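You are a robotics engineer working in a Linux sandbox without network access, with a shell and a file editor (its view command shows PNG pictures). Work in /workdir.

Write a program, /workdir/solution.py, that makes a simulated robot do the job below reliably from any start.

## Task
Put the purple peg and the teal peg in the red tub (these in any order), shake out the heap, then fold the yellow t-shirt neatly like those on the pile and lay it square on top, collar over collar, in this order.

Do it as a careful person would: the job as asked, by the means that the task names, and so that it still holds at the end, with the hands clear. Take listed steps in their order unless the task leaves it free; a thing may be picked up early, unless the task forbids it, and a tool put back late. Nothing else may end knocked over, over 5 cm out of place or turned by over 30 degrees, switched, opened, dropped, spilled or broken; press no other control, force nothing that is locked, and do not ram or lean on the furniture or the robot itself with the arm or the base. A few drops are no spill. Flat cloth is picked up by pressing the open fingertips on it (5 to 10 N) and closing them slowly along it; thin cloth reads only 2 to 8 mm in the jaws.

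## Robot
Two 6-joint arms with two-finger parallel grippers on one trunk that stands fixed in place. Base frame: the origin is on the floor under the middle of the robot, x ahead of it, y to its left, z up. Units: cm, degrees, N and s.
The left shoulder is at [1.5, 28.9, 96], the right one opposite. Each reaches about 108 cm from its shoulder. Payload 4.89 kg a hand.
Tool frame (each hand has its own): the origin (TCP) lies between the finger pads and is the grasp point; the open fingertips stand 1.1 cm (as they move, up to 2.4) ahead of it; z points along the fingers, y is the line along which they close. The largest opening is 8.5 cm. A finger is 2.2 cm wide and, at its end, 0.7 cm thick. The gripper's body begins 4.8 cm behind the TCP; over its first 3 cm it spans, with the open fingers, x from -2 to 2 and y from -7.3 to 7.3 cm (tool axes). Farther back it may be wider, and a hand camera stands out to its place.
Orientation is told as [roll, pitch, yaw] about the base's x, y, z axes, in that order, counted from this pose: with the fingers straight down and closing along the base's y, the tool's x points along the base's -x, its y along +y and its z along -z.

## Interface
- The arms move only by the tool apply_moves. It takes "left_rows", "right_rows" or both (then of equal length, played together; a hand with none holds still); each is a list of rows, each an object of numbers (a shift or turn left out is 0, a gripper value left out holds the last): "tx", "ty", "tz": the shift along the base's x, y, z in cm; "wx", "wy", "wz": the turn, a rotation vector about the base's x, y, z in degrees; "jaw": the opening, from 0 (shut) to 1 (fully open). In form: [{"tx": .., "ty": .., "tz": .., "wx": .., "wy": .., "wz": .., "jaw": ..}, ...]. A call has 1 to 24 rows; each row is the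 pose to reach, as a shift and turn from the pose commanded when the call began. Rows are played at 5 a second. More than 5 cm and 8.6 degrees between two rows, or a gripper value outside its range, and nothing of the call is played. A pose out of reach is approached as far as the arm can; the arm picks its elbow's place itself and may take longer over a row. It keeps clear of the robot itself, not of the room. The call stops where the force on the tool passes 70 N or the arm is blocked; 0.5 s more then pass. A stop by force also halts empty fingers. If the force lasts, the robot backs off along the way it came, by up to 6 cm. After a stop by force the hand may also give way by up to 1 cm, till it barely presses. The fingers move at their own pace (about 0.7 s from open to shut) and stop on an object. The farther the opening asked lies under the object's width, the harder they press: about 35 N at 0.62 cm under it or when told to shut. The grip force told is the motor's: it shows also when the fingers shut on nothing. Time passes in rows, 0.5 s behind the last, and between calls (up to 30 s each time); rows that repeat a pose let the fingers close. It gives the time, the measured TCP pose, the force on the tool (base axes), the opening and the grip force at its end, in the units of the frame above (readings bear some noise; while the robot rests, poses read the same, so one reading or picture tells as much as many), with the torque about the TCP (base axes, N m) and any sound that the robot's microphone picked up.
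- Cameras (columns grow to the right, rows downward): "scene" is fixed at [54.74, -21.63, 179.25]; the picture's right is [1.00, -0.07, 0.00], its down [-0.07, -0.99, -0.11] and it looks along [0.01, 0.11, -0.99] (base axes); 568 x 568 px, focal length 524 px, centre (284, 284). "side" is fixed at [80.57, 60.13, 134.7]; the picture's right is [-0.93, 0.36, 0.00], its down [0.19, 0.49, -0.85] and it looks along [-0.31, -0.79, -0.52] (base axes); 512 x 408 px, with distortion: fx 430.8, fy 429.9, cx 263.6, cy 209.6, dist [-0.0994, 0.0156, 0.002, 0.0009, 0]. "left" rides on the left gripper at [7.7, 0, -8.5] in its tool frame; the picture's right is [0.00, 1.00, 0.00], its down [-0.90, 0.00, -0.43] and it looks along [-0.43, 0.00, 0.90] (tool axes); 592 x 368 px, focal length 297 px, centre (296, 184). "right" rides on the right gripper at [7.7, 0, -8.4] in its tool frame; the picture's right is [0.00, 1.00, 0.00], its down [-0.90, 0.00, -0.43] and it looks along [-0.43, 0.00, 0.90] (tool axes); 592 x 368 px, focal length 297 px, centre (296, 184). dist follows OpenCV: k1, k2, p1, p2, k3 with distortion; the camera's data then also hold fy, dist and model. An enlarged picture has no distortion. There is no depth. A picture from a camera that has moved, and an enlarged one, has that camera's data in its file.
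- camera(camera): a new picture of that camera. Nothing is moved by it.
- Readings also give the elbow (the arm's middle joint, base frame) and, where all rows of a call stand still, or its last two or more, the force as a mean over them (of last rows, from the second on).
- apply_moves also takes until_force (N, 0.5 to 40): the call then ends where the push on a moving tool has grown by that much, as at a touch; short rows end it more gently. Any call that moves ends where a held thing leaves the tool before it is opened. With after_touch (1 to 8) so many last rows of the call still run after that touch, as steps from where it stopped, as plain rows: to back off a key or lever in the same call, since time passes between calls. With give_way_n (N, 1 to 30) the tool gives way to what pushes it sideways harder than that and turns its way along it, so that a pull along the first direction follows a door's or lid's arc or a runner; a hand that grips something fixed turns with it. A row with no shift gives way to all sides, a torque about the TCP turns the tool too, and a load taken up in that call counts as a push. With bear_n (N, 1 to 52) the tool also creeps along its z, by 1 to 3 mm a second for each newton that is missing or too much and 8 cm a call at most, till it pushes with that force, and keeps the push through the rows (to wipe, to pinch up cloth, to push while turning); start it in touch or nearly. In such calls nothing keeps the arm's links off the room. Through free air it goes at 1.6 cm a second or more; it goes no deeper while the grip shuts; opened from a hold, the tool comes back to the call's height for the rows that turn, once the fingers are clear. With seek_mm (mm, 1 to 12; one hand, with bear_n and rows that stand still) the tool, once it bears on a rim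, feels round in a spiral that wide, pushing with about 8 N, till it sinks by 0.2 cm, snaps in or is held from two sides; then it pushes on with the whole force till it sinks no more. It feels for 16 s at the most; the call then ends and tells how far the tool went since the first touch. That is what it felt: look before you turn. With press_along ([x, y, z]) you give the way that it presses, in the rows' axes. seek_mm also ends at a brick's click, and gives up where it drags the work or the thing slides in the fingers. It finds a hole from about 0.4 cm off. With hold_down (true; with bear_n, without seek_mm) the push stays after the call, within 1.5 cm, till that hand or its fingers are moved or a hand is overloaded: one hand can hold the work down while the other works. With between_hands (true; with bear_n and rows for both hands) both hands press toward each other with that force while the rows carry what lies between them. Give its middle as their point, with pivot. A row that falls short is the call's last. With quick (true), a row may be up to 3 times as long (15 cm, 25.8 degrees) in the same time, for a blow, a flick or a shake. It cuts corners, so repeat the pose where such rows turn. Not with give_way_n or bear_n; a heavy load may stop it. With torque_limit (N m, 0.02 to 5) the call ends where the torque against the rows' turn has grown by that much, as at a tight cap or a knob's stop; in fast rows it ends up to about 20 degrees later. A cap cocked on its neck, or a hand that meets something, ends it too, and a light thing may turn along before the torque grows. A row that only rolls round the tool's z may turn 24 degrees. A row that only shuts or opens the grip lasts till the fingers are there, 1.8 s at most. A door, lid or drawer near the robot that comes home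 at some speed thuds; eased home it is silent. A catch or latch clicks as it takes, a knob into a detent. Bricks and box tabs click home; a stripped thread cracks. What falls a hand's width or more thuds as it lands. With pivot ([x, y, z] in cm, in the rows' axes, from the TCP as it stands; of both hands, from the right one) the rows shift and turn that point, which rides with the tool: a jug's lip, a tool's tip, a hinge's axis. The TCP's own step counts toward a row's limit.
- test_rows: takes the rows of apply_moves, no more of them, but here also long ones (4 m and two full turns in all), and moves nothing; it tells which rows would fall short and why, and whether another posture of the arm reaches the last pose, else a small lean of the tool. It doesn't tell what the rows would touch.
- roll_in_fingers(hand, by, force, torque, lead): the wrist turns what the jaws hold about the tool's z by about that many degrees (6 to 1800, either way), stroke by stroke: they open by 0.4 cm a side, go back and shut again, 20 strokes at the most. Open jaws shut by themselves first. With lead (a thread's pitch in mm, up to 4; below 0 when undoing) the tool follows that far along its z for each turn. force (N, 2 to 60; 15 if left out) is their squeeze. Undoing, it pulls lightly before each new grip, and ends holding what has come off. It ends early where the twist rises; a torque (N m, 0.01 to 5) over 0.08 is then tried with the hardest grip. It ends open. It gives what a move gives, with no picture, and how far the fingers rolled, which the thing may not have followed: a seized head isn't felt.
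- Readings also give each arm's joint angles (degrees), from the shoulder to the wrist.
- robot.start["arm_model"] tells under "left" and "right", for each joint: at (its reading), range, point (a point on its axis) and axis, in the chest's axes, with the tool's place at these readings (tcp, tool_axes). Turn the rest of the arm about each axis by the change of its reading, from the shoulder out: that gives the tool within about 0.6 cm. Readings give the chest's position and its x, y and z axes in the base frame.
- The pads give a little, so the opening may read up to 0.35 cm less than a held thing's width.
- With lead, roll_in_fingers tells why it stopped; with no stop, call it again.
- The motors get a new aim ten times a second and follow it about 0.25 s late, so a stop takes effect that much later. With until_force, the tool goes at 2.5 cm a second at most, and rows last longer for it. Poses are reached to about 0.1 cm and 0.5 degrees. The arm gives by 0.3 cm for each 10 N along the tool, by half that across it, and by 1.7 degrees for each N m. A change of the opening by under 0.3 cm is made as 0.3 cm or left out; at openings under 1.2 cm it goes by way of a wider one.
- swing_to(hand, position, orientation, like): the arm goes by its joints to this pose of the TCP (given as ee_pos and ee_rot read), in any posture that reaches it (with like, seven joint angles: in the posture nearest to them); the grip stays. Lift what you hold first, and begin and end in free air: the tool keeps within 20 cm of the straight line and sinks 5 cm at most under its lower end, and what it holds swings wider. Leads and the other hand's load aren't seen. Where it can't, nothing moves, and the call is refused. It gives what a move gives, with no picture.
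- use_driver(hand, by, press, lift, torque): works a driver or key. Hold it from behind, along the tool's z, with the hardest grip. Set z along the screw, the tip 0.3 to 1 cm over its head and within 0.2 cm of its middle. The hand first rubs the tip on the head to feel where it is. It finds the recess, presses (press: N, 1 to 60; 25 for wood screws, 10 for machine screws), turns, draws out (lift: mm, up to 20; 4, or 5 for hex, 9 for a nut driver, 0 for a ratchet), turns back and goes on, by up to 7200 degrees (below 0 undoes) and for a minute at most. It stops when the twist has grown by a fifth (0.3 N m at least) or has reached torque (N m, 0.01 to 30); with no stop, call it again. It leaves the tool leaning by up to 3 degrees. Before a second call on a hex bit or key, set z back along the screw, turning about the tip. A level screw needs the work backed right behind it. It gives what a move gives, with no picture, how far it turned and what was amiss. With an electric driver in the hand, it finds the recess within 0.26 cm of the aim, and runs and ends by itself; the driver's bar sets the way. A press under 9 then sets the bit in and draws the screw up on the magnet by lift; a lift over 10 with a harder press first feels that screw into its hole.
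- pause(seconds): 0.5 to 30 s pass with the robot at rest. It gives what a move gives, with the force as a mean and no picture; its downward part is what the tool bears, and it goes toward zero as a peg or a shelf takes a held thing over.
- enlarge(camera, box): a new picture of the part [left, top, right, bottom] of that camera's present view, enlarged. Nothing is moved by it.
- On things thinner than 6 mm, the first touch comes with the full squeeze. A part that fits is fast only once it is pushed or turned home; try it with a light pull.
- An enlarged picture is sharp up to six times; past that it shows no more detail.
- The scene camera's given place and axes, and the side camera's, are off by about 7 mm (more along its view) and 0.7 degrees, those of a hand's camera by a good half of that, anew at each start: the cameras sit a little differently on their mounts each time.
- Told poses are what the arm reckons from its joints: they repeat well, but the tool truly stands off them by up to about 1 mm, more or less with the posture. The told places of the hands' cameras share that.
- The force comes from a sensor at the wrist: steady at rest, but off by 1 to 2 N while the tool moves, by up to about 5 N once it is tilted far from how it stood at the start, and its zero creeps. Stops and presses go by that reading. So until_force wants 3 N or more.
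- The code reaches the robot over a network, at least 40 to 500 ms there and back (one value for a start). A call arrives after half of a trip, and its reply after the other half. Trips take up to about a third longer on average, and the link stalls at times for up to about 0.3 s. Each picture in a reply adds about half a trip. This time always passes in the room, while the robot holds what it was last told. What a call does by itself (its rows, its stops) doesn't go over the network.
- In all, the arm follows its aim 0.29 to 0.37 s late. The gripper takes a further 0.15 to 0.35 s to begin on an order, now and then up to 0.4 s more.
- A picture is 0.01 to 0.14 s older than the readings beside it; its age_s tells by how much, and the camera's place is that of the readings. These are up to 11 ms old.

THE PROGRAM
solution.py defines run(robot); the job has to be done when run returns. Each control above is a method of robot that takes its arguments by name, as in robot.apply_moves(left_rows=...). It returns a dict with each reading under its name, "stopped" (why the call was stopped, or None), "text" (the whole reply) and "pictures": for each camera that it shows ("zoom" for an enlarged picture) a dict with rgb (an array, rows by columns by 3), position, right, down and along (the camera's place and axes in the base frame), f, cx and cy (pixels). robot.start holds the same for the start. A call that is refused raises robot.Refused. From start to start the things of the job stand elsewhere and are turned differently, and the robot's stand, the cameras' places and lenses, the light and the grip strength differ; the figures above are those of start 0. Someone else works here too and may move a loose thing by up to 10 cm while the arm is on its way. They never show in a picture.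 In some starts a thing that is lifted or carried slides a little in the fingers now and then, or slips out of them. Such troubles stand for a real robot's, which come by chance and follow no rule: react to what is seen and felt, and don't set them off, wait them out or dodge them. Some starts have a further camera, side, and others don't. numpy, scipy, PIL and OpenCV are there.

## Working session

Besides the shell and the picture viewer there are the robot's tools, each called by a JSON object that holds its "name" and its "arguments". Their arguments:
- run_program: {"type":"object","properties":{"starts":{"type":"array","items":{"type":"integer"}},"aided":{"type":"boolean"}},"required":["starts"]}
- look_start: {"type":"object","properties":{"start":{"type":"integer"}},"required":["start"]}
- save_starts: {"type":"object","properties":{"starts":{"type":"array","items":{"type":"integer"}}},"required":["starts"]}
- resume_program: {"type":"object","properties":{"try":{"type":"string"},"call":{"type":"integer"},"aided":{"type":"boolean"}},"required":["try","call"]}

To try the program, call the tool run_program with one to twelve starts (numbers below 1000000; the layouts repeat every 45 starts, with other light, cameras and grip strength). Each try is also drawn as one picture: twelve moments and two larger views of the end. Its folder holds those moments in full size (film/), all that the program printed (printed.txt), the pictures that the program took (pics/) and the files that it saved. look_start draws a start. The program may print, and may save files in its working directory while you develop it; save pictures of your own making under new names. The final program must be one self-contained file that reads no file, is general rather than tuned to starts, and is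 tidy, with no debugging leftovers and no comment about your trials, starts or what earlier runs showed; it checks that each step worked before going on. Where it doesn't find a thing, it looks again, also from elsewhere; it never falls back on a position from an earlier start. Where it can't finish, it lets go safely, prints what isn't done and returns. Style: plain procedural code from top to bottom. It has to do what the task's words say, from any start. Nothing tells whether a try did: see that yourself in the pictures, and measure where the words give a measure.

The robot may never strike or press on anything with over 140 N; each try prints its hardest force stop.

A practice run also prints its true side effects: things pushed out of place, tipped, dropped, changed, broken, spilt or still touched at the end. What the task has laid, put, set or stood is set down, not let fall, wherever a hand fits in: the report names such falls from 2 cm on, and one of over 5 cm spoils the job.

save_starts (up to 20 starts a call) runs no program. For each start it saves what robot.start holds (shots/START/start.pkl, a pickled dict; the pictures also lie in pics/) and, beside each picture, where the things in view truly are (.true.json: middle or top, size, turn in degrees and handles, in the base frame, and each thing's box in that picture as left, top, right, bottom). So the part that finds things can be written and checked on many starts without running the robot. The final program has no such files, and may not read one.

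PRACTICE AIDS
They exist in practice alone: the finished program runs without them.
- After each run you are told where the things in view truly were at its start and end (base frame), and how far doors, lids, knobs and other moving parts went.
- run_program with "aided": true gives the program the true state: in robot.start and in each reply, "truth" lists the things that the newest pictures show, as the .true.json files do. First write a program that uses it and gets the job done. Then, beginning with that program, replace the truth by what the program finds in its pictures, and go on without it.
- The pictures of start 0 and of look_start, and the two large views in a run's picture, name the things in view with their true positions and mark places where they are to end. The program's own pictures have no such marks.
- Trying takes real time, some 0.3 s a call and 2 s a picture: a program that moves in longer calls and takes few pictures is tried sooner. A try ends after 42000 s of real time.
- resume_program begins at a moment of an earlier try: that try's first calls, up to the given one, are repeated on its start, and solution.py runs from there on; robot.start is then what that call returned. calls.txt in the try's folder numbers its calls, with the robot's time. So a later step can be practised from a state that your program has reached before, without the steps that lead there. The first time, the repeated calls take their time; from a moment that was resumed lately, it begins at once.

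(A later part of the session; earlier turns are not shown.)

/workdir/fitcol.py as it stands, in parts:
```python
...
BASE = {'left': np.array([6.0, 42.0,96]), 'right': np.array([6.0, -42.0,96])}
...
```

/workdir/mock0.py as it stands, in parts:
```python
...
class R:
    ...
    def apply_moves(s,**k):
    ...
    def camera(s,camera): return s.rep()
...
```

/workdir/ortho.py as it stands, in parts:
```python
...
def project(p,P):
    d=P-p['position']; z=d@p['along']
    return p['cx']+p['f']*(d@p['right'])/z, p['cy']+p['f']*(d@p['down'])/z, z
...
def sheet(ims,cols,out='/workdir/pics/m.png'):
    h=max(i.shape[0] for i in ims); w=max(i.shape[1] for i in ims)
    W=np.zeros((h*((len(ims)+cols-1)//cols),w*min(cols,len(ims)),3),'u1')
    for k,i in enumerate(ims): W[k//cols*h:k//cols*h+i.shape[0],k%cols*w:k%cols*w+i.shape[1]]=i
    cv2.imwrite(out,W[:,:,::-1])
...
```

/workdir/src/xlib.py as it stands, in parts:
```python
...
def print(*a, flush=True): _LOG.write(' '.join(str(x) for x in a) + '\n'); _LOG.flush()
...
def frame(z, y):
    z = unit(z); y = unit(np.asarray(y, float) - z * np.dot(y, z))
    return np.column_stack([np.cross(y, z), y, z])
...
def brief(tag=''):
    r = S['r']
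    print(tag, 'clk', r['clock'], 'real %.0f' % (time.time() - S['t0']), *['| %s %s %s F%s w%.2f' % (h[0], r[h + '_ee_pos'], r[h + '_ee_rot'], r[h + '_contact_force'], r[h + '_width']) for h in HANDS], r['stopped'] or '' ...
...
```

View /workdir/pics/m.png

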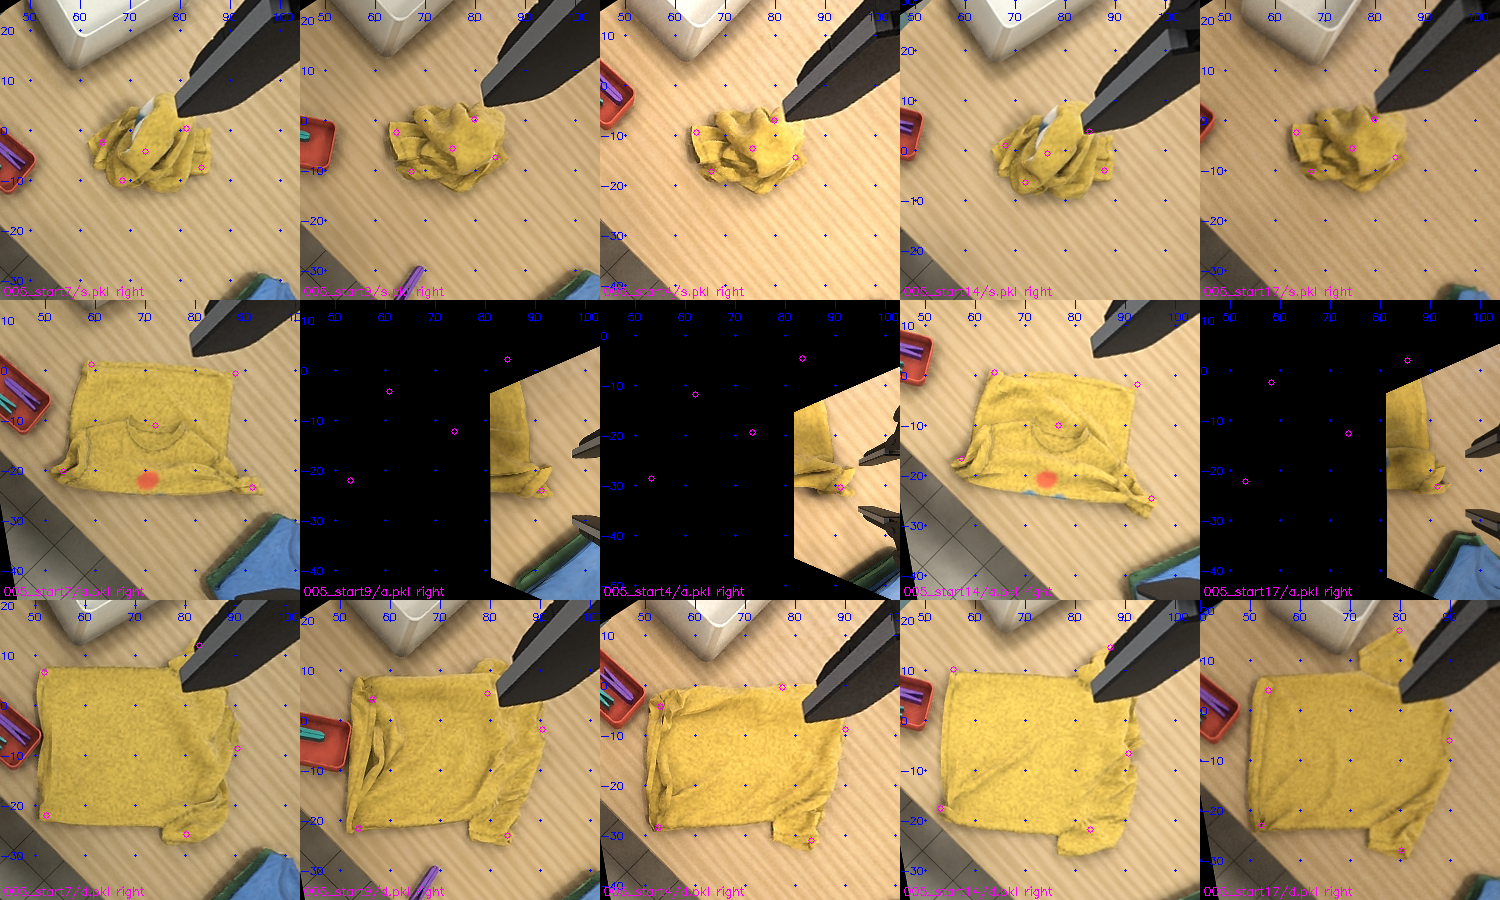

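```bash
cd /workdir; python3 fitcol.py; cat > /tmp/c.py <<'E'
import pickle,json,numpy as np,cv2,sys
sys.path.insert(0,'/workdir')
from ortho import *
for no in range(20):
    st=pickle.load(open(f'/workdir/shots/{no}/start.pkl','rb'))
    tr={}
    for c in st['pictures']:
        for t in json.load(open(f'/workdir/shots/{no}/pics/000_{c}.true.json'))['things']: tr[t['name']]=t
    s=''
    for k,t in tr.items():
        if 'centre' in t: s+=' %s(%.0f,%.0f,%s)'%(k[:6],t['centre'][0],t['centre'][1],'%.0f'%t['yaw'] if 'yaw' in t else '')
    print(no,list(st['pictures'])[-1][:2],np.round(st['left_ee_pos']),np.round(st['right_ee_pos']),s)
print(json.dumps(tr)[:1800])
E
python3 /tmp/c.py
```

```text
Counter({'': 1131, 'the arm would meet the other arm': 269}) 14647 269
[ 8.3  8.2  3.   1.4  4.3  3.6 -0.   0.3 -1.3 -0.1] 1626.5045901876106
coll pct [-0.7  0.1  1.6  2.1  2.8  4. ] free pct [-7.8 -0.7  0.3  1.7  3.3]
Counter({(4, 5): 129, (4, 4): 74, (5, 5): 19, (4, 9): 15, (0, 5): 12, (4, 7): 7, (7, 9): 3, (5, 9): 3, (2, 4): 2, (0, 4): 2, (5, 7): 1, (1, 5): 1, (2, 5): 1})
[((7, 9), np.float64(1.8)), ((7, 4), np.float64(1.8)), ((5, 4), np.float64(1.7)), ((7, 4), np.float64(3.1)), ((5, 4), np.float64(2.0)), ((5, 4), np.float64(1.8)), ((4, 7), np.float64(2.6)), ((4, 5), np.float64(2.4)), ((9, 4), np.float64(1.7)), ((5, 4), np.float64(1.5)), ((5, 4), np.float64(1.5)), ((4, 7), np.float64(2.5)), ((5, 4), np.float64(2.2)), ((7, 9), np.float64(1.6)), ((7, 4), np.float64(2.1)), ((7, 4), np.float64(2.2)), ((4, 5), np.float64(1.7)), ((9, 4), np.float64(1.6)), ((5, 4), np.float64(2.3)), ((7, 4), np.float64(2.5)), ((4, 5), np.float64(2.3)), ((4, 9), np.float64(1.6)), ((4, 5), np.float64(2.1)), ((4, 5), np.float64(2.2)), ((4, 5), np.float64(2.2)), ((5, 4), np.float64(3.8)), ((5, 4), np.float64(1.6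)), ((5, 4), np.float64(2.0)), ((9, 4), np.float64(2.1)), ((5, 4), np.float64(4.0))]
0 si [ 62.   9. 103.] [ 56. -44. 103.]  purple(68,-25,7) red tu(46,0,-22) teal p(86,-30,-168) yellow(81,-4,) small (70,27,-132)
1 si [ 66.  16. 103.] [ 59. -41. 108.]  purple(66,-21,116) red tu(47,2,-43) teal p(82,-30,-75) yellow(78,-2,) small (70,29,-121)
2 si [ 54.  13. 109.] [ 67. -44. 106.]  purple(67,-20,-48) red tu(50,10,-13) teal p(84,-27,-8) yellow(82,1,) small (74,33,-119)
3 si [ 55.  13. 107.] [ 59. -39. 103.]  purple(73,-30,-32) red tu(52,1,-73) teal p(88,-33,13) yellow(84,-8,) small (74,24,-135)
4 si [ 55.   9. 105.] [ 44. -43. 111.]  purple(64,-32,-104) red tu(44,-1,-42) teal p(78,-44,47) yellow(75,-13,) small (65,21,-134)
5 si [ 56.   6. 109.] [ 60. -36. 108.]  purple(70,-27,-17) red tu(51,-1,-47) teal p(86,-32,127) yellow(82,-6,) small (73,24,-114)
6 si [ 59.  13. 101.] [ 49. -28. 110.]  purple(69,-25,-101) red tu(50,2,-24) teal p(82,-28,168) yellow(81,-4,) small (75,31,-132)
7 si [ 67.  20. 104.] [ 53. -32. 100.]  purple(64,-25,-31) red tu(44,-5,-40) teal p(76,-29,-81) yellow(74,-4,) small (66,26,-150)
8 si [ 56.   7. 108.] [ 48. -40. 109.]  purple(68,-30,-144) red tu(42,-1,-50) teal p(82,-36,-79) yellow(78,-9,) small (70,25,-137)
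9 si [ 56.   7. 104.] [ 53. -38. 103.]  purple(63,-28,-121) red tu(45,-2,-11) teal p(77,-33,112) yellow(75,-6,) small (66,28,-137)
10 si [ 56.  26. 106.] [ 51. -23. 107.]  purple(78,-19,-123) red tu(59,10,-24) teal p(88,-20,51) yellow(85,5,) small (77,36,-147)
11 si [ 54.  14. 101.] [ 52. -29. 103.]  purple(78,-20,-48) red tu(51,14,-51) teal p(89,-23,39) yellow(85,5,) small (80,38,-146)
12 si [ 54.  16. 102.] [ 59. -40. 104.]  purple(71,-26,-110) red tu(48,1,-45) teal p(85,-30,102) yellow(82,-6,) small (74,25,-134)
13 si [ 61.  16. 102.] [ 65. -41. 111.]  purple(65,-24,45) red tu(51,4,-37) teal p(80,-24,-161) yellow(78,-2,) small (69,33,-134)
14 si [ 55.  13. 110.] [ 65. -38. 110.]  purple(69,-22,38) red tu(44,5,-16) teal p(82,-35,-82) yellow(77,-0,) small (73,33,-148)
15 si [ 47.   4. 110.] [ 53. -44. 110.]  purple(68,-34,-176) red tu(46,-9,-37) teal p(76,-46,-35) yellow(75,-13,) small (63,20,-136)
16 si [ 54.  14. 103.] [ 49. -41. 108.]  purple(72,-31,36) red tu(50,-1,-81) teal p(84,-38,142) yellow(77,-8,) small (66,21,-130)
17 si [ 65.  16. 101.] [ 65. -38. 104.]  purple(66,-30,-54) red tu(40,1,-39) teal p(75,-29,-88) yellow(75,-6,) small (68,27,-123) folded(98,-46,-33) folded(98,-44,-36)
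18 si [ 55.  11. 108.] [ 57. -30. 110.]  purple(71,-28,12) red tu(44,9,-41) teal p(81,-33,-106) yellow(78,-2,) small (70,28,-117)
19 si [ 47.   4. 111.] [ 61. -45. 101.]  purple(64,-28,173) red tu(43,-4,-52) teal p(79,-36,69) yellow(75,-6,) folded(96,-47,-47) folded(97,-46,-49)
{"purple peg": {"name": "purple peg", "centre": [64.4, -28.0, 74.8], "size": [8.4, 1.8, 1.6], "yaw": 173.0, "tilt": 0, "foot_top_z": [74.0, 75.6], "box": [243, 255, 260, 278]}, "red tub": {"name": "red tub", "centre": [43.2, -3.8, 75.5], "size": [15.0, 9.0, 3.0], "yaw": -52.0, "tilt": 0, "foot_top_z": [74.0, 77.0], "box": [250, 171, 281, 209]}, "teal peg": {"name": "teal peg", "centre": [79.3, -36.1, 74.8], "size": [8.4, 1.8, 1.6], "yaw": 69.0, "tilt": 0, "foot_top_z": [74.0, 75.6], "box": [250, 306, 277, 320]}, "yellow t-shirt": {"name": "yellow t-shirt", "centre": [74.7, -5.8, 77.2], "corners": [[64.6, -9.7, 74.2], [86.7, -7.9, 74.4], [85.4, -2.3, 74.4], [63.0, -0.9, 74.8]], "top_z": 85.1, "own_corners": [[79.9, 0.1, 74.1], [75.5, -5.6, 74.1], [64.3, -2.4, 74.1], [84.0, -7.4, 74.1]], "lies_open": 0.21, "neck": [67.2, -10.2, 74.5], "box": [294, 219, 354, 277]}, "folded blue t-shirt": {"name": "folded blue t-shirt", "centre": [96.4, -47.1, 77.1], "size": [18.9, 22.9, 2.1], "yaw": -47.0, "tilt": 0, "foot_top_z": [76.1, 78.2], "box": [232, 344, 314, 413]}, "folded green t-shirt": {"name": "folded green t-shirt", "centre": [97.1, -46.3, 75.0], "size": [18.9, 22.9, 2.1], "yaw": -49.0, "tilt": 0, "foot_top_z": [73.8, 76.2], "box": [250, 344, 316, 415]}}
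```

```bash
cd /workdir; cat > /tmp/c2.py <<'E'
import pickle,json,numpy as np,cv2,sys
sys.path.insert(0,'/workdir')
from ortho import *
def feats(rgb):
    g=np.log(cv2.GaussianBlur(rgb.astype('f4'),(0,0),0.7)+6)
    f=np.dstack([g[...,0]-g[...,1],g[...,1]-g[...,2],g[...,1]])
    w=(f[...,0]>0.03)&(f[...,0]<0.35)&(f[...,1]>0.17)&(f[...,1]<0.5)&(f[...,2]>4.6)
    ref=np.median(f[w],0)
    return f-ref,ref
def classes(f):
    a,b,c=f[...,0],f[...,1],f[...,2]
    o=np.zeros(a.shape+(3,),'u1')+40
    o[(abs(a)<0.16)&(b>-0.11)&(b<0.25)&(c>-0.9)]=(150,120,80)
    o[(abs(a)<0.22)&(b>=0.25)&(c>-1.8)]=(255,255,0)
    o[(a>0.38)&(b>-0.35)]=(255,0,0)
    o[(a>-0.05)&(b<-0.65)]=(160,0,255)
    o[(a<-0.65)&(b>-0.48)]=(0,255,200)
    o[(a<-0.3)&(b<-0.48)]=(0,80,255)
    return o
ims=[]
for n in (7,4,14):
  for t,c in (('s','left'),('d','right')):
    d=pickle.load(open(f'runs/005_start{n}/{t}.pkl','rb')); p=d['pics'][c]; f,ref=feats(p['rgb']); print(n,t,c,ref.round(2))
    ims+=[cv2.resize(p['rgb'],None,fx=.62,fy=.62),cv2.resize(classes(f),None,fx=.62,fy=.62)]
sheet(ims,4)
E
python3 /tmp/c2.py
```

```text
7 s left [0.15 0.32 5.13]
7 d right [0.14 0.3  5.11]
4 s left [0.19 0.33 5.27]
4 d right [0.19 0.31 5.28]
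14 s left [0.19 0.3  5.1 ]
14 d right [0.15 0.28 5.27]
```

View /workdir/pics/m.png

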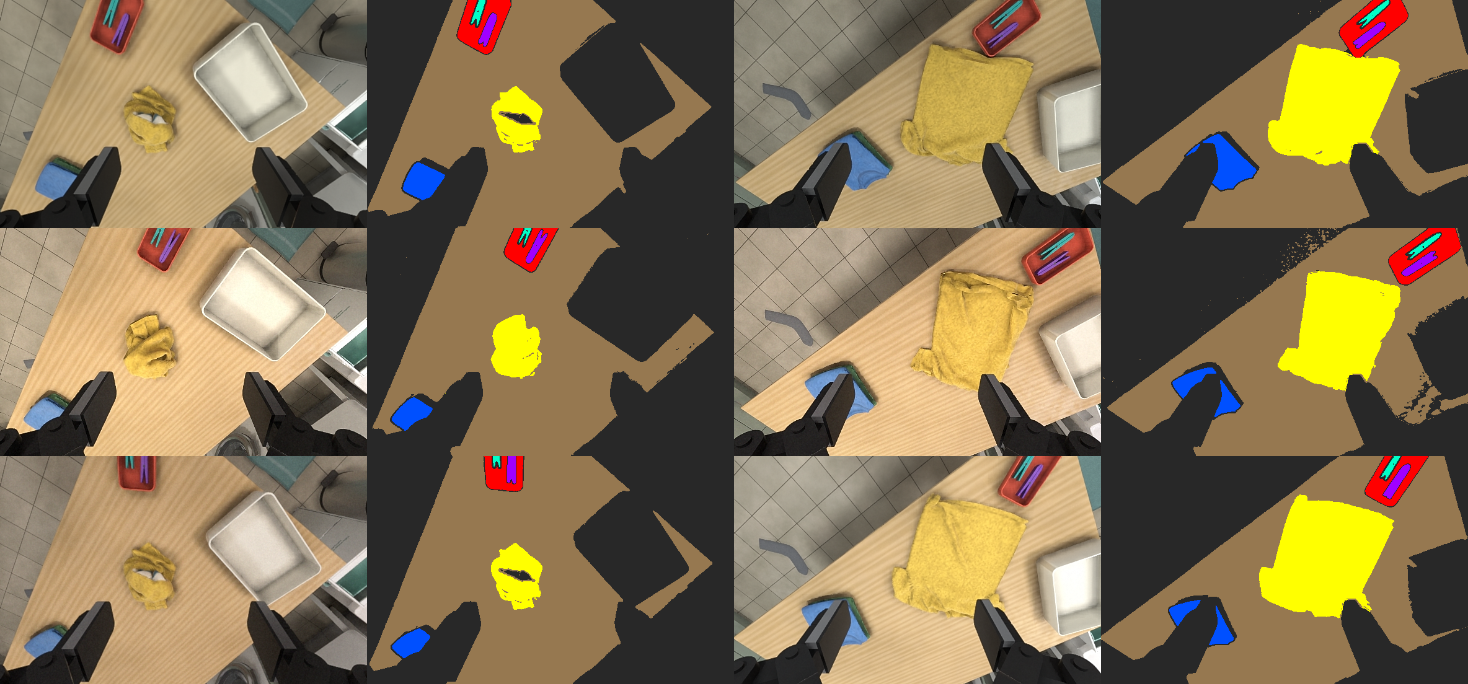

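```bash
cd /workdir; cat > fit2.py <<'E'
import pickle,re,numpy as np,collections
from scipy.optimize import minimize
from fitcol import BASE
def frames(h,p,R):
    a=R[:,2]; sg=-1 if h=='left' else 1
    c=p-24.2*a-BASE[h]
    q=np.arctan2(c[1],c[0])-sg*np.arcsin(13.4/np.hypot(c[0],c[1]))
    n=np.array([-np.sin(q),np.cos(q),0]); m=np.cross(a,n); m/=np.linalg.norm(m); n=n*sg
    w=c-10*m-13.4*n; d=np.linalg.norm(w); e=w/d; up=np.cross(e,n*sg)
    k=(42.5**2-39.2**2+d*d)/(2*d); el=e*k+up*np.sqrt(max(42.5**2-k*k,0))
    return np.array([BASE[h],el,w-el,n,m,a,R[:,0],R[:,1]])
F=[];Y=[]
for s in ('006_start0','006_start1','007_start0','007_start1'):
    for poses,text in pickle.load(open(f'runs/{s}/tests.pkl','rb')):
        f=[(int(a),b) for a,b in re.findall(r'\(row (\d+): ([^;]*)',text)]
        first=min(f) if f else (99,'')
        for i in range(11):
            if i+1>first[0] or (i+1==first[0] and 'other arm' not in first[1]): break
            F.append([frames(h,*poses[h][i]) for h in ('left','right')]); Y.append(i+1==first[0])
F=np.array(F,'f4');Y=np.array(Y)
def model(v):
    r1,r2,r3,r4,r5,r6,r7,e1,e2,e3,cx,cz,ky=v
    T=[[1,.5,0,13.8,0,0,0,0,r1],[1,.75,0,13.8,0,0,0,0,r1],[1,1,0,13.8,0,0,0,0,r1],[1,1,0,1,0,0,0,0,r1]]
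    T+=[[1,1,f,1,0,0,0,0,r2] for f in (.3,.55,.8)]
    T+=[[1,1,1,k,0,0,0,0,r3] for k in (e1,6)]
    T+=[[1,1,1,13.4,k,0,0,0,r4] for k in (e2,0,5)]
    T+=[[1,1,1,13.4,10,k,0,0,r5] for k in (e3,0,4,8)]
    T+=[[1,1,1,13.4,10,k,0,0,r6] for k in (12,16)]
    T+=[[1,1,1,13.4,10,19,0,k,2.5] for k in (-ky,ky)]
    T+=[[1,1,1,13.4,10,cz,cx,0,r7]]
    return np.array(T,'f4')
def cl(v,F,full=False):
    T=model(v); P=np.einsum('sk,nhkd->nhsd',T[:,:8],F,optimize=True); A,B=P[:,0],P[:,1]
    D=np.sqrt(np.maximum((A*A).sum(-1)[:,:,None]+(B*B).sum(-1)[:,None]-2*A@B.transpose(0,2,1),0))-T[:,8,None]-T[:,8]
    D[:,16:,16:]=99
    D=D.reshape(len(F),-1)
    return (D.min(1),D.argmin(1)) if full else D.min(1)
v0=np.array([8,5,5,5,5,4,3,-2,-3,-3,7,14,4.5])
keep=cl(v0,F)<7; F=F[keep];Y=Y[keep]; print(len(Y),Y.sum())
def loss(v):
    c=cl(v,F); return float((np.where(Y,4*np.logaddexp(0,c*2),np.logaddexp(0,-c*2))).sum()+0.3*((v-v0)**2).sum())
v=minimize(loss,v0,method='Powell',options=dict(maxfev=1500)).x; c,k=cl(v,F,True); print(v.round(1),loss(v))
print('coll',np.percentile(c[Y],[50,75,90,95,99,100]).round(1),'free below 0,1,2:',[(c[~Y]<t).sum() for t in (-2,0,1,2)])
print(collections.Counter(tuple(sorted(divmod(int(a),21))) for a in k[Y]).most_common(12))
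E
time python3 fit2.py
```

```text
5011 269
[ 8.8  4.4  1.1  4.8  3.4  3.9  1.3 -2.  -2.9 -2.7  7.6 15.6  4.6] 1292.684599200303
coll [-0.8 -0.3  0.3  0.6  1.   1.1] free below 0,1,2: [np.int64(72), np.int64(212), np.int64(462), np.int64(815)]
[((9, 15), 25), ((15, 16), 22), ((9, 16), 22), ((9, 14), 18), ((11, 13), 16), ((10, 14), 16), ((11, 14), 15), ((9, 20), 13), ((9, 13), 12), ((2, 12), 11), ((9, 17), 8), ((10, 16), 8)]
real	0m16.244s
user	0m30.415s
sys	0m0.148s
```

```bash
mkdir -p /workdir/src/p && cd /workdir/src/p && cat > 1_head.py <<'E'
"""Put two pegs in a tub, then shake out a t-shirt, fold it and lay it on a pile.

Units are cm, degrees and N, in the robot's base frame. The pose of a hand is the
vector [x, y, z, yaw, lean_x, lean_y, opening]: where its shut fingertips are, its
roll about the fingers, which way and how far the fingers lean from straight down,
and the gap between the jaws.
"""
import cv2
import numpy as np
from scipy import ndimage
from scipy.spatial.transform import Rotation

HANDS = ("left", "right")
SIDE = {"left": 1, "right": -1}
FULL_OPENING = 8.5
FINGER_LENGTH = 2.4          # from the TCP to the shut fingertips
FINGERS_DOWN = np.diag([-1.0, 1.0, -1.0])

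# The arms: the foot of each, the link lengths, and how far the wrist may be from the foot.
ARM_FOOT = {"left": np.array([6.0, 42.0, 96.0]), "right": np.array([6.0, -42.0, 96.0])}
UPPER_ARM, FOREARM, WRIST_OFFSET, WRIST_LINK, TOOL_LENGTH = 42.5, 39.2, 13.4, 10.0, 26.6
MAX_STRETCH = 80.4
MAX_ROLL = 165.0

# Balls that cover an arm. Each row: the share of the upper arm and of the forearm, then cm
# inward, along the wrist link, and along the tool's z, x and y, and last the radius.
BALLS = np.array(
    [[share, 0, 13.8, 0, 0, 0, 0, 9.5] for share in (0.5, 0.75, 1)]
    + [[1, 0, 1, 0, 0, 0, 0, 9.0]]
    + [[1, share, 1, 0, 0, 0, 0, 5.5] for share in (0.25, 0.45, 0.65, 0.85)]
    + [[1, 1, inward, 0, 0, 0, 0, 4.5] for inward in (-1, 6)]
    + [[1, 1, 13.4, link, 0, 0, 0, 5.7] for link in (-3, 1, 5)]
    + [[1, 1, 13.4, 10, along, 0, 0, 4.5] for along in (-3, 0.5, 4, 8, 12, 15.5)]
    + [[1, 1, 13.4, 10, 15.7, 7.7, 0, 3.3]]
    + [[1, 1, 13.4, 10, 18.8, 0, jaw, 2.7] for jaw in (-1, 1)])
HAND_BALLS = slice(-6, None)

# The map of the table top, indexed by x and y.
CELL = 0.25
MAP_CORNER = np.array([20.0, -85.0])
MAP = np.stack(np.meshgrid(np.arange(480), np.arange(600), indexing="ij"), -1) * CELL + MAP_CORNER

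CRUISE = 15.0                # height over the table at which empty hands cross it
HELD_WIDTH = 0.08            # shut jaws that read more than this hold cloth

HEAP_OPENING = 5.5
EDGE_OPENING = 4.2
EDGE_INSET = 0.6             # how far inside a cloth's edge the jaws meet
HEM_FOLLOW = 0.0
FOLD_FOLLOW = 0.5
SLEEVE_DROP = 28.0           # how far the shirt hangs down from its sleeves
HEM_DROP = 39.5              # and from its hem
FOLD_SLACK = 0.5
FOLD_ARCH = 0.8
FOLD_LEAN = 20.0
SLEEVE_GRIP = 25.0
SHAKES = 2
SWING1 = False
SCOOP_LEAN = 30.0
SCOOP_PUSH = 2.0
SCOOP_OPENING = 6.5
STACK_LEAN = 55.0

state = {}


class Mishap(Exception):
    """A step went wrong in a way that a new attempt may mend."""


class GiveUp(Exception):
    """The job cannot be finished."""


# ---------------------------------------------------------------- plane geometry

def heading(angle):
    return np.array([np.cos(np.radians(angle)), np.sin(np.radians(angle))])


def angle_of(vector):
    return np.degrees(np.arctan2(vector[1], vector[0]))


def left_of(vector):
    return np.array([-vector[1], vector[0]])


def unit(vector):
    return vector / (np.linalg.norm(vector, axis=-1, keepdims=True) + 1e-9)


def wrap(angle, period=360.0):
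    return (angle + period / 2) % period - period / 2


def cells(mask):
    return MAP[mask]


def map_value(layer, points):
    index = np.rint((np.asarray(points)[..., :2] - MAP_CORNER) / CELL).astype(int)
    return layer[np.clip(index[..., 0], 0, layer.shape[0] - 1), np.clip(index[..., 1], 0, layer.shape[1] - 1)]


def farthest(points, direction):
    """The middle of the few points that lie farthest in this direction."""
    along = points @ direction
    return points[along > along.max() - 0.35].mean(0)


def rectangle(points):
    """The smallest rectangle round the points: middle, long axis, length and width."""
    middle, (first, second), angle = cv2.minAreaRect(points.astype(np.float32))
    axis = heading(angle if first >= second else angle + 90)
    return {"middle": np.array(middle), "axis": axis, "length": max(first, second), "width": min(first, second)}


def outline(points, outward, stations):
    """How far the points reach outward at each station along the direction to its left."""
    along, across = points @ outward, points @ left_of(outward)
    return np.array([along[abs(across - station) < 0.5].max(initial=-1e3) for station in stations])


def edge_line(points, outward, one_end, other_end):
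    """The straight edge on the outward side, between two points: a point of it and its normal."""
    stations = np.linspace(one_end @ left_of(outward), other_end @ left_of(outward), 17)
    reach = outline(points, outward, stations)
    slope = np.median((reach[8:] - reach[:9]) / (stations[8:] - stations[:9]))
    offset = np.median(reach - slope * (stations - stations[8]))
    return offset * outward + stations[8] * left_of(outward), unit(outward - slope * left_of(outward))


E
cat > 2_arm.py <<'E'
# ---------------------------------------------------------------- the arms

def pose(place, height, yaw, lean=(0, 0), opening=0.0):
    """A pose at a height over the table."""
    return np.array([place[0], place[1], state["table"] + height, yaw, lean[0], lean[1], opening], float)


def shifted(start, by=(0, 0), up=0.0, opening=None):
    moved = start + np.array([by[0], by[1], up, 0, 0, 0, 0])
    if opening is not None:
        moved[6] = opening
    return moved


def tool_axes(poses):
    zero = np.zeros(len(poses))
    lean = Rotation.from_rotvec(np.radians(np.column_stack([poses[:, 5], -poses[:, 4], zero])))
    roll = Rotation.from_rotvec(np.radians(np.column_stack([zero, zero, poses[:, 3]])))
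    return (lean * roll).as_matrix() @ FINGERS_DOWN


def finger_shortening(opening):
    """How far the fingertips draw back as the jaws open."""
    return 5.7 - np.sqrt(5.7 ** 2 - (opening / 2 - 0.5) ** 2)


def measured_pose(hand, near_yaw):
    reply = state["reply"]
    turn = Rotation.from_euler("xyz", reply[hand + "_ee_rot"], degrees=True)
    fingers = turn.apply([0, 0, -1])
    lean = unit(fingers[:2]) * np.degrees(np.arccos(np.clip(-fingers[2], -1, 1)))
    roll = Rotation.from_rotvec(np.radians([lean[1], -lean[0], 0])).inv() * turn
    yaw = near_yaw + wrap(np.degrees(roll.as_rotvec()[2]) - near_yaw)
    tips = np.array(reply[hand + "_ee_pos"]) + FINGER_LENGTH * fingers
    return np.array([*tips, yaw, *lean, min(reply[hand + "_width"], FULL_OPENING)])


def arm_balls(hand, poses):
    """For each pose: the middles of the balls that cover the arm, and by how many cm it is
    out of reach or too near the table and the things on it."""
    axes = tool_axes(poses)
    fingers = axes[:, :, 2]
    flange = poses[:, :3] - TOOL_LENGTH * fingers - ARM_FOOT[hand]
    distance = np.maximum(np.hypot(flange[:, 0], flange[:, 1]), WRIST_OFFSET)
    bearing = np.arctan2(flange[:, 1], flange[:, 0]) + SIDE[hand] * np.arcsin(WRIST_OFFSET / distance)
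    normal = np.column_stack([-np.sin(bearing), np.cos(bearing), 0 * bearing])
    inward = -SIDE[hand] * normal
    link = unit(np.cross(fingers, normal))
    wrist = flange - WRIST_LINK * link - WRIST_OFFSET * inward
    stretch = np.linalg.norm(wrist, axis=1, keepdims=True)
    along = (UPPER_ARM ** 2 - FOREARM ** 2 + stretch ** 2) / (2 * stretch)
    elbow = unit(wrist) * along + np.cross(unit(wrist), normal) * np.sqrt(np.maximum(UPPER_ARM ** 2 - along ** 2, 0))
    knuckle = axes[:, :, 1] * (2.0 + 0.32 * poses[:, 6:])
    parts = np.stack([elbow, wrist - elbow, inward, link, fingers, axes[:, :, 0], knuckle], 1)
    balls = ARM_FOOT[hand] + BALLS[:, :7] @ parts

    roll = np.arctan2((axes[:, :, 1] * link).sum(1), (axes[:, :, 1] * np.cross(link, fingers)).sum(1))
    strain = np.maximum(stretch[:, 0] - MAX_STRETCH, 0) * 3 + np.maximum(np.degrees(abs(roll)) - MAX_ROLL, 0)
    over_table = balls[:, HAND_BALLS, 2] - state["table"]
    gap = over_table
    for height, distances in state["obstacles"]:
        gap = np.minimum(gap, np.hypot(map_value(distances, balls[:, HAND_BALLS]), np.maximum(over_table - height, 0)))
    return balls, strain + np.maximum(BALLS[HAND_BALLS, 7] + 0.6 - gap, 0).max(1)


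def overlap(balls, other_balls):
    """By how many cm the two arms come too near each other."""
    gaps = np.linalg.norm(balls[:, :, None] - other_balls[:, None], axis=-1) - BALLS[:, 7, None] - BALLS[:, 7]
    return np.maximum(-gaps.min((1, 2)), 0)


def choose(options):
    """From each hand's (poses, costs), the cheapest poses that are in reach and clear."""
    options = {hand: options.get(hand, (state[hand][None], np.zeros(1))) for hand in HANDS}, list(options)
    options, wanted = options
    balls, costs, strains, best = {}, {}, {}, {}
    for hand, (poses, cost) in options.items():
        balls[hand], strains[hand] = arm_balls(hand, poses)
        costs[hand] = cost + 40 * strains[hand]
        best[hand] = costs[hand].argmin()
    for weight in (0.3, 1, 4, 30):
        if not overlap(*[balls[hand][best[hand]][None] for hand in HANDS])[0]:
            break
        for hand, other in (HANDS, HANDS[::-1]):
            few = np.argsort(costs[hand])[:250]
            best[hand] = few[(costs[hand][few] + weight * overlap(balls[hand][few], balls[other][best[other]][None])).argmin()]
    tight(options, balls, strains, best)  #dev
    return {hand: options[hand][0][best[hand]] for hand in wanted}


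def leaning(wish, before=None):
    """Options for choose: the wished pose with any lean, the nearer the wish and the pose before the cheaper."""
    steps = np.arange(-70, 71, 5.0)
    poses = np.tile(wish, (len(steps) ** 2, 1))
    poses[:, 4:6] += np.stack(np.meshgrid(steps, steps), -1).reshape(-1, 2)
    poses = poses[np.hypot(poses[:, 4], poses[:, 5]) <= 75]
    cost = ((poses[:, 4:6] - wish[4:6]) ** 2).sum(1) / 400
    if before is not None:
        cost += ((poses[:, 4:6] - before[4:6]) ** 2).sum(1) / 600
    return poses, cost


def with_leans(wishes):
    """A run of wished poses, each given the lean that keeps it in reach and clear."""
    goals, before = [], state
    for wish in wishes:
        before = choose({hand: leaning(wish[hand], before.get(hand)) for hand in wish})
        goals.append(before)
    return goals


def tcp_and_turn(poses):
    axes = tool_axes(poses)
    return poses[:, :3] - FINGER_LENGTH * axes[:, :, 2], Rotation.from_matrix(axes)


def rows_through(goals, pace=4.5):
    """Each hand's poses, one for each row, on straight legs through the goals."""
    now = {hand: state[hand] for hand in HANDS if any(hand in goal for goal in goals)}
    rows = {hand: [] for hand in now}
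    for goal in goals:
        count = 1
        for hand in goal:
            places, turns = tcp_and_turn(np.linspace(now[hand], goal[hand], 9))
            step = np.linalg.norm(np.diff(places, axis=0), axis=1).max() / pace
            turn = np.degrees((turns[1:] * turns[:-1].inv()).magnitude()).max() / 8.2
            count = max(count, int(np.ceil(8 * max(step, turn))))
        for hand in now:
            leg = np.linspace(now[hand], goal.get(hand, now[hand]), count + 1)[1:]
            leg[:, 6] = leg[-1, 6]
            rows[hand] += list(leg)
            now[hand] = leg[-1]
    return {hand: np.array(poses) for hand, poses in rows.items()}


def play(rows, **options):
    """Plays the rows. Returns why they ended early, or None."""
    for first in range(0, len(next(iter(rows.values()))), 24):
        arguments = {}
        for hand in rows:
            poses = np.vstack([state[hand], rows[hand][first:first + 24]])
            places, turns = tcp_and_turn(poses)
            steps = np.hstack([places[1:] - places[0], np.degrees((turns[1:] * turns[0].inv()).as_rotvec())])
            arguments[hand + "_rows"] = [dict(zip(("tx", "ty", "tz", "wx", "wy", "wz"), step)) for step in steps.tolist()]
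            for row, was, opening in zip(arguments[hand + "_rows"], poses[:, 6], poses[1:, 6]):
                if opening != was:
                    row["jaw"] = float(opening / FULL_OPENING)
            state[hand] = poses[-1]
        reply = state["reply"] = state["robot"].apply_moves(**arguments, **options)
        brief(reply, len(poses) - 1, options)  #dev
        reached = {hand: measured_pose(hand, state[hand][3]) for hand in rows}
        trouble = reply["stopped"]
        if not trouble and any(np.linalg.norm(reached[hand][:3] - state[hand][:3]) > 1.5 for hand in rows):
            trouble = "a hand fell short of its goal"
        if trouble:
            for hand in rows:
                state[hand] = np.append(reached[hand][:6], reached[hand][6] if reached[hand][6] > 1.2 else 0.0)
            return trouble
    return None


def move(*goals, pace=4.5):
    trouble = play(rows_through(goals, pace))
    if trouble:
        raise Mishap(trouble)


def tightness(rows):
    """The worst want of reach or room along the rows, in cm."""
    shapes = [arm_balls(hand, rows.get(hand, state[hand][None])) for hand in HANDS]
    return (overlap(shapes[0][0], shapes[1][0]) + shapes[0][1] + shapes[1][1]).max()


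def parked(hand):
    return np.array([52, 36 * SIDE[hand], state["table"] + 38, 0, 0, 0, state[hand][6]])


def travel(goal):
    """Takes hands up, across the table and down to the goal, by a way that keeps the arms apart."""
    def raised(low):
        return shifted(low, up=max(state["table"] + CRUISE - low[2], 0))

    start = {hand: raised(state[hand]) for hand in goal}
    above = {hand: raised(goal[hand]) for hand in goal}
    ways = [[above]]
    for hand in goal:
        ways += [[{hand: above[hand]}, above], [{**above, hand: parked(hand)}, above]]
    ways.append([{hand: parked(hand) for hand in goal}, above])
    ways = [distinct([start, *way, goal]) for way in ways]
    if ways[0]:
        move(*min(ways, key=lambda way: round(tightness(rows_through(way)), 1) + 0.01 * len(way)))


def distinct(goals):
    """The goals without those that change nothing."""
    now, kept = {hand: state[hand] for hand in HANDS}, []
    for goal in goals:
        if any(abs(goal[hand] - now[hand]).max() > 0.01 for hand in goal):
            kept.append(goal)
            now.update(goal)
    return kept


def holds(hand):
    return state[hand][6] < 1.6 and state["reply"][hand + "_width"] > HELD_WIDTH


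def check_grip(hands):
    if not all(holds(hand) for hand in hands):
        raise Mishap("the cloth is not in the fingers")


E
cat > 3_see.py <<'E'
# ---------------------------------------------------------------- seeing

def tints(rgb):
    """Redness, yellowness and brightness of each pixel, as logarithms relative to the table's wood."""
    level = np.log(cv2.GaussianBlur(rgb.astype(np.float32), (0, 0), 0.7) + 6)
    tint = np.dstack([level[..., 0] - level[..., 1], level[..., 1] - level[..., 2], level[..., 1]])
    wood = (abs(tint[..., 0] - 0.2) < 0.15) & (abs(tint[..., 1] - 0.35) < 0.16) & (tint[..., 2] > 4.6)
    return tint - (np.median(tint[wood], 0) if wood.mean() > 0.01 else np.float32([0.17, 0.32, 5.15]))


def coloured(tint, colour):
    red, yellow, bright = np.moveaxis(tint, -1, 0)
    if colour == "wood":
        return (abs(red) < 0.16) & (yellow > -0.115) & (yellow < 0.25) & (bright > -0.9)
    if colour == "yellow":
        return (abs(red) < 0.25) & (yellow >= 0.25) & (bright > -1.8)
    if colour == "red":
        return (red > 0.36) & (yellow > -0.4) & (bright > -2.2)
    if colour == "purple":
        return (red > 0.0) & (yellow < -0.62) & (bright > -1.8)
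    if colour == "teal":
        return (red < -0.68) & (yellow > -0.48) & (bright > -1.0)
    if colour == "blue":
        return (red < -0.28) & (yellow < -0.42) & (bright > -1.3)
    return (abs(red) < 0.3) & (yellow < -0.15) & (bright > -0.3)


def photograph(hand):
    """A picture from a hand's camera, with its tints. The part that the fingers may hide is blanked."""
    picture = dict(state["robot"].camera(camera=hand)["pictures"][hand])
    keep(hand, picture)  #dev
    picture["tint"] = tints(picture["rgb"])
    rows, columns = np.indices(picture["rgb"].shape[:2])
    between_fingers = (state["reply"][hand + "_width"] / 2 - 1.0) / 10.8
    low = (rows - picture["cy"]) / picture["f"] > 0.13
    picture["tint"][low & (abs(columns - picture["cx"]) / picture["f"] > between_fingers)] = np.nan
    return picture


def from_above(picture, height, every=1):
    """The picture's tints on the map, for things at this height over the table. Unseen cells are NaN."""
    places = MAP[::every, ::every]
    rays = np.dstack([places, np.full(places.shape[:2], state["table"] + height)]) - picture["position"]
    right, down, depth = np.moveaxis(rays @ np.column_stack([picture[axis] for axis in ("right", "down", "along")]), -1, 0)
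    scale = picture["f"] / np.maximum(depth, 1e-3)
    columns, rows = np.clip(picture["cx"] + right * scale, -9, 9999), np.clip(picture["cy"] + down * scale, -9, 9999)
    return cv2.remap(picture["tint"], columns.astype(np.float32), rows.astype(np.float32), cv2.INTER_LINEAR,
                     borderValue=(np.nan,) * 3)


def blurred(layer, radius):
    return cv2.GaussianBlur(layer.astype(np.float32), (0, 0), radius / CELL)


def agreed(views, colour, share=0.5):
    """The cells that have the colour in this share of the views that show them."""
    votes = blurred(sum(coloured(view, colour) for view in views), 0.35)
    return votes > share * blurred(sum(np.isfinite(view[..., 0]) for view in views), 0.35) + 1e-3


def distance_from(mask):
    return cv2.distanceTransform((~mask).astype(np.uint8), cv2.DIST_L2, 5) * CELL


def patches(mask, least_area):
    """The mask's connected patches with their holes filled, largest first."""
    contours = cv2.findContours(mask.astype(np.uint8), cv2.RETR_EXTERNAL, cv2.CHAIN_APPROX_SIMPLE)[0]
    contours = [contour for contour in contours if cv2.contourArea(contour) * CELL ** 2 >= least_area]
    return [cv2.drawContours(np.zeros(mask.shape, np.uint8), [contour], 0, 1, -1) > 0
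            for contour in sorted(contours, key=cv2.contourArea, reverse=True)]


def hull(mask):
    corners = cv2.convexHull(cv2.findNonZero(mask.astype(np.uint8)))
    return cv2.fillConvexPoly(np.zeros(mask.shape, np.uint8), corners, 1) > 0


def viewpoints(place, height, direction, slant=25):
    """Options for choose: poses whose camera, at this height, looks at the place along a direction."""
    poses = []
    slants = np.arange(slant, 56, 3.0)
    for each in slants:
        view = pose(place - height * np.tan(np.radians(each)) * heading(direction), height, direction,
                    (each - 16) * heading(direction), FULL_OPENING)
        view[:3] -= tool_axes(view[None])[0] @ [7.7, 0, -8.5 - FINGER_LENGTH]
        poses.append(view)
    return np.array(poses), (slants - slant) / 10


def look(place, height=58):
    """Pictures of the place from both hands."""
    travel(choose({hand: viewpoints(place, height, -33 * SIDE[hand]) for hand in HANDS}))
    return [photograph(hand) for hand in HANDS]


def map_table(pictures):
    """Notes the table top, the room that is free for cloth, and the things that the hands must clear."""
    views = [from_above(picture, 0) for picture in pictures]
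    free = np.any([blurred(coloured(view, "wood") | coloured(view, "yellow"), 0.6) > 0.5 for view in views], 0)
    for shirt in patches(agreed(views, "yellow", 0.3), 60):
        free |= hull(shirt) & (distance_from(shirt) < 3)
    largest = patches(free, 500)
    if not largest:
        raise Mishap("the table is not in view")
    state["top"] = hull(largest[0])
    state["room"] = distance_from(~free) - distance_from(free)
    seen = np.any([np.isfinite(view[..., 0]) for view in views], 0)
    things = ~free & seen & (distance_from(~state["top"]) > 1.5)
    low = distance_from(agreed(views, "red", 0.3)) < 2.5
    middling = distance_from(agreed(views, "blue", 0.3)) < 6
    state["obstacles"] = []
    for height, part in ((3.2, things & low), (4.5, things & middling), (9.0, things & ~low & ~middling)):
        found = patches(part, 40)
        if found:
            state["obstacles"].append((height, distance_from(np.any(found, 0)) - (1.5 if height > 5 else 0)))


def survey():
    """Finds the table, its height by sight and then by touch, and returns the middle of the work."""
    state["table"] = min(state[hand][2] for hand in HANDS) - 28
    travel({hand: np.array([52, 20 * SIDE[hand] - 4, 128, -15 * SIDE[hand], 6, -2 * SIDE[hand], FULL_OPENING])
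            for hand in HANDS})
    pictures = [photograph(hand) for hand in HANDS]
    heights, mismatch = np.arange(-22, 22, 0.5), []
    for height in heights:
        first, second = [from_above(picture, height, 3) for picture in pictures]
        both = np.isfinite(first[..., 0] + second[..., 0])
        differ = sum(coloured(first, colour) != coloured(second, colour) for colour in ("wood", "red", "purple", "teal"))
        mismatch.append(differ[both].mean() if both.any() else 9)
    state["table"] += heights[ndimage.gaussian_filter1d(np.array(mismatch), 1.5).argmin()]
    note("table by sight", state["table"])  #dev
    map_table(pictures)

    bare = np.all([~coloured(from_above(picture, 0), "yellow") for picture in pictures], 0) & (state["room"] > 0)
    ease = np.minimum(distance_from(~bare), 8) - 0.05 * np.linalg.norm(MAP - [65, -10], axis=-1)
    spot = MAP.reshape(-1, 2)[ease.argmax()]
    travel({"left": parked("left"), "right": pose(spot, 4, 0)})
    touched = play(rows_through([{"right": pose(spot, -5, 0)}], 2.0), until_force=4)
    if not touched:
        raise GiveUp("the table was not felt where it was seen")
    state["table"] = state["right"][2]
    note("table by touch", state["table"], spot)  #dev
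    map_table(pictures)
    return pictures


def find_shirt(pictures, height, share=0.5):
    """The shirt's cells on the map and the views that they were taken from."""
    views = [from_above(picture, height) for picture in pictures]
    yellow = agreed(views, "yellow", share)
    yellow = distance_from(distance_from(yellow) > 0.8) > 0.8
    found = patches(yellow, 60)
    if not found:
        raise Mishap("the shirt is not in view")
    state["shirt"] = cells(found[0]).mean(0)
    return found[0], views


def print_area(shirt, views, colours):
    """How many square cm of the shirt show these colours of its print."""
    inside = distance_from(~hull(shirt)) > 0.8
    return sum((agreed(views, colour, 0.4) & inside).sum() for colour in colours) * CELL ** 2


def pile_pictures(place):
    pictures = []
    for direction in (-42, 42):
        direction += angle_of(place - ARM_FOOT["right"][:2])
        travel({"left": parked("left"), **choose({"right": viewpoints(place, 40, direction)})})
        pictures.append(photograph("right"))
    return pictures


def stacked_rectangle(pictures, colour):
    """The rectangle of a folded shirt of this colour, with the height at which the pictures agree on it."""
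    heights = np.arange(0.5, 9, 0.5)
    likeness = []
    for height in heights:
        first, second = [coloured(from_above(picture, height, 2), colour) & state["top"][::2, ::2] for picture in pictures]
        likeness.append((first & second).sum() / max((first | second).sum(), 1))
    weights = np.maximum(np.array(likeness) - max(likeness) + 0.02, 0)
    height = weights @ heights / weights.sum()
    views = [from_above(picture, height + offset) for picture in pictures for offset in (-0.5, 0.5)]
    found = patches(agreed(views, colour, 0.8) & (distance_from(state["top"]) < 5), 150)
    if not found:
        raise Mishap("no folded shirt is in view at the pile")
    return {**rectangle(cells(found[0])), "height": height + 1.0, "cells": cells(found[0])}


def collar_end(pictures, folded):
    """The direction, along a folded shirt, of the end at which its collar shows."""
    brightness = np.nanmean([from_above(picture, folded["height"] - 0.3)[..., 2] for picture in pictures] + [MAP[..., 0] * 0], 0)
    detail = abs(blurred(brightness, 0.25) - blurred(brightness, 0.8))
    along = (MAP - folded["middle"]) @ folded["axis"]
    central = abs((MAP - folded["middle"]) @ left_of(folded["axis"])) < 5.5
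    ahead, behind = [detail[central & (abs(end * along - folded["length"] / 2 + 4.7) < 2.3)].mean() for end in (1, -1)]
    note("collar detail", round(ahead, 4), round(behind, 4))  #dev
    return folded["axis"] * (1 if ahead > behind else -1)


def measure_pile():
    """Looks at the pile from two sides and notes its rectangle, with the axis toward the collar."""
    for _ in range(3):
        pictures = pile_pictures(state["pile"]["middle"])
        pile = stacked_rectangle(pictures, "blue")
        pile["axis"] = collar_end(pictures, pile)
        moved = np.linalg.norm(pile["middle"] - state["pile"]["middle"])
        state["pile"] = pile
        note("pile", pile["middle"], angle_of(pile["axis"]), pile["length"], pile["width"], pile["height"]); snap("pile")  #dev
        if moved < 5:
            return


E
cat > 4_pegs.py <<'E'
# ---------------------------------------------------------------- the pegs

def find_thing(pictures, colour, height, lengths, widths):
    """The rectangle of a thing of this colour and size on the table, or None."""
    for picture in pictures:
        view = from_above(picture, height)
        mask = coloured(view, colour) & (distance_from(state["top"]) < 2)
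        for shirt in patches(coloured(view, "yellow"), 60):
            mask &= ~hull(shirt)
        for patch in patches(distance_from(distance_from(mask) > 0.5) > 0.5, 3):
            thing = rectangle(cells(patch))
            whole = np.isfinite(view[distance_from(patch) < 0.8]).all()
            if whole and lengths[0] < thing["length"] < lengths[1] and widths[0] < thing["width"] < widths[1]:
                return thing
    return None


def find_peg(pictures, colour):
    return find_thing(pictures, colour, 1.0, (6, 11.5), (0.8, 4.5))


def find_tub(pictures):
    return find_thing(pictures, "red", 2.6, (12, 19), (6.5, 13))


def search(finder, pictures, name):
    """What the finder makes of the pictures; failing that, of new ones from all over the table."""
    thing = finder(pictures)
    top = cells(state["top"])
    near = top[np.linalg.norm(top, axis=1) < 105].mean(0)
    for offset in ((0, 0), (-15, 0), (0, -22), (0, 22), (12, -10)):
        if thing is not None:
            break
        thing = finder(look(near + offset, 52))
    if thing is None:
        raise GiveUp("the %s was not found" % name)
    return thing


def in_tub(peg, tub):
    offset = peg["middle"] - tub["middle"]
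    return (abs(offset @ tub["axis"]) < tub["length"] / 2 - 2.5
            and abs(offset @ left_of(tub["axis"])) < tub["width"] / 2 - 0.8)


def nearer_hand(place):
    return min(HANDS, key=lambda hand: np.linalg.norm(place - ARM_FOOT[hand][:2]))


def home_in(hand, thing, finder, height, opening):
    """Hovers over a thing and looks again until it is found right below the hand."""
    other = HANDS[1 - HANDS.index(hand)]
    for _ in range(4):
        wish = pose(thing["middle"], height, wrap(angle_of(thing["axis"]), 180), opening=opening)
        travel({other: parked(other), **choose({hand: leaning(wish)})})
        seen = finder([photograph(hand)])
        if seen is None:
            travel(choose({hand: leaning(pose(thing["middle"] - [8, 0], 32, 0, opening=opening))}))
            seen = finder([photograph(hand)])
            if seen is None:
                break
        elif np.linalg.norm(seen["middle"] - thing["middle"]) < 2.5:
            return seen
        thing = seen
    raise Mishap("a thing is no longer where it was seen")


def put_peg_in_tub(colour, peg, tub, corner):
    hand = nearer_hand(peg["middle"])
    peg = home_in(hand, peg, lambda pictures: find_peg(pictures, colour), 9, 5.5)
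    note(colour, peg); snap("peg")  #dev
    grasp = choose({hand: upright(peg["middle"], state[hand][3] + wrap(angle_of(peg["axis"]) - state[hand][3], 180), 5.5)})[hand]
    move({hand: shifted(grasp, up=3)})
    if play(rows_through([{hand: shifted(grasp, up=0.6)}], 1.0), until_force=8):
        raise Mishap("the fingers came down on something")
    move({hand: shifted(grasp, up=0.6, opening=1.3)})
    move({hand: shifted(state[hand], up=8)})
    if not 1.4 < state["reply"][hand + "_width"] < 2.4:
        raise Mishap("the peg is not in the fingers")

    tub = home_in(hand, tub, find_tub, 19, 1.3)
    note("tub", tub); snap("tub")  #dev
    axis = tub["axis"] * np.sign(tub["axis"] @ heading(state[hand][3]))
    spot = tub["middle"] + corner * (1.5 * left_of(axis) + 1.8 * axis)
    over = pose(spot, 4.5, state[hand][3] + wrap(angle_of(axis) - state[hand][3]), opening=1.3)
    move({hand: over})
    play(rows_through([{hand: shifted(over, up=-3.7)}], 1.0), until_force=5)
    if state[hand][2] - state["table"] > 3.0:
        raise Mishap("the peg does not go into the tub")
    move({hand: shifted(state[hand], opening=2.6)})
    move({hand: shifted(over, up=14.5, opening=2.6)})
    return [photograph(hand)]


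def put_pegs_in_tub(pictures):
    tub = search(find_tub, pictures, "red tub")
    pegs = {colour: search(lambda new: find_peg(new, colour), pictures, colour + " peg") for colour in ("purple", "teal")}
    for _ in range(6):
        outside = [colour for colour in pegs if not in_tub(pegs[colour], tub)]
        if not outside:
            return
        for colour in outside:
            try:
                put_peg_in_tub(colour, pegs[colour], tub, 1 if colour == "purple" else -1)
            except Mishap as mishap:
                note("MISHAP", mishap)  #dev
                let_go()
                break
        pictures = look(np.mean([tub["middle"]] * 2 + [peg["middle"] for peg in pegs.values()], 0), 52)
        tub = search(find_tub, pictures, "red tub")
        pegs = {colour: search(lambda new: find_peg(new, colour), pictures, colour + " peg") for colour in pegs}
        note("pegs", [in_tub(peg, tub) for peg in pegs.values()]); snap("pegs")  #dev
    raise GiveUp("a peg would not go into the tub")


E
```

```text
(no output)
```

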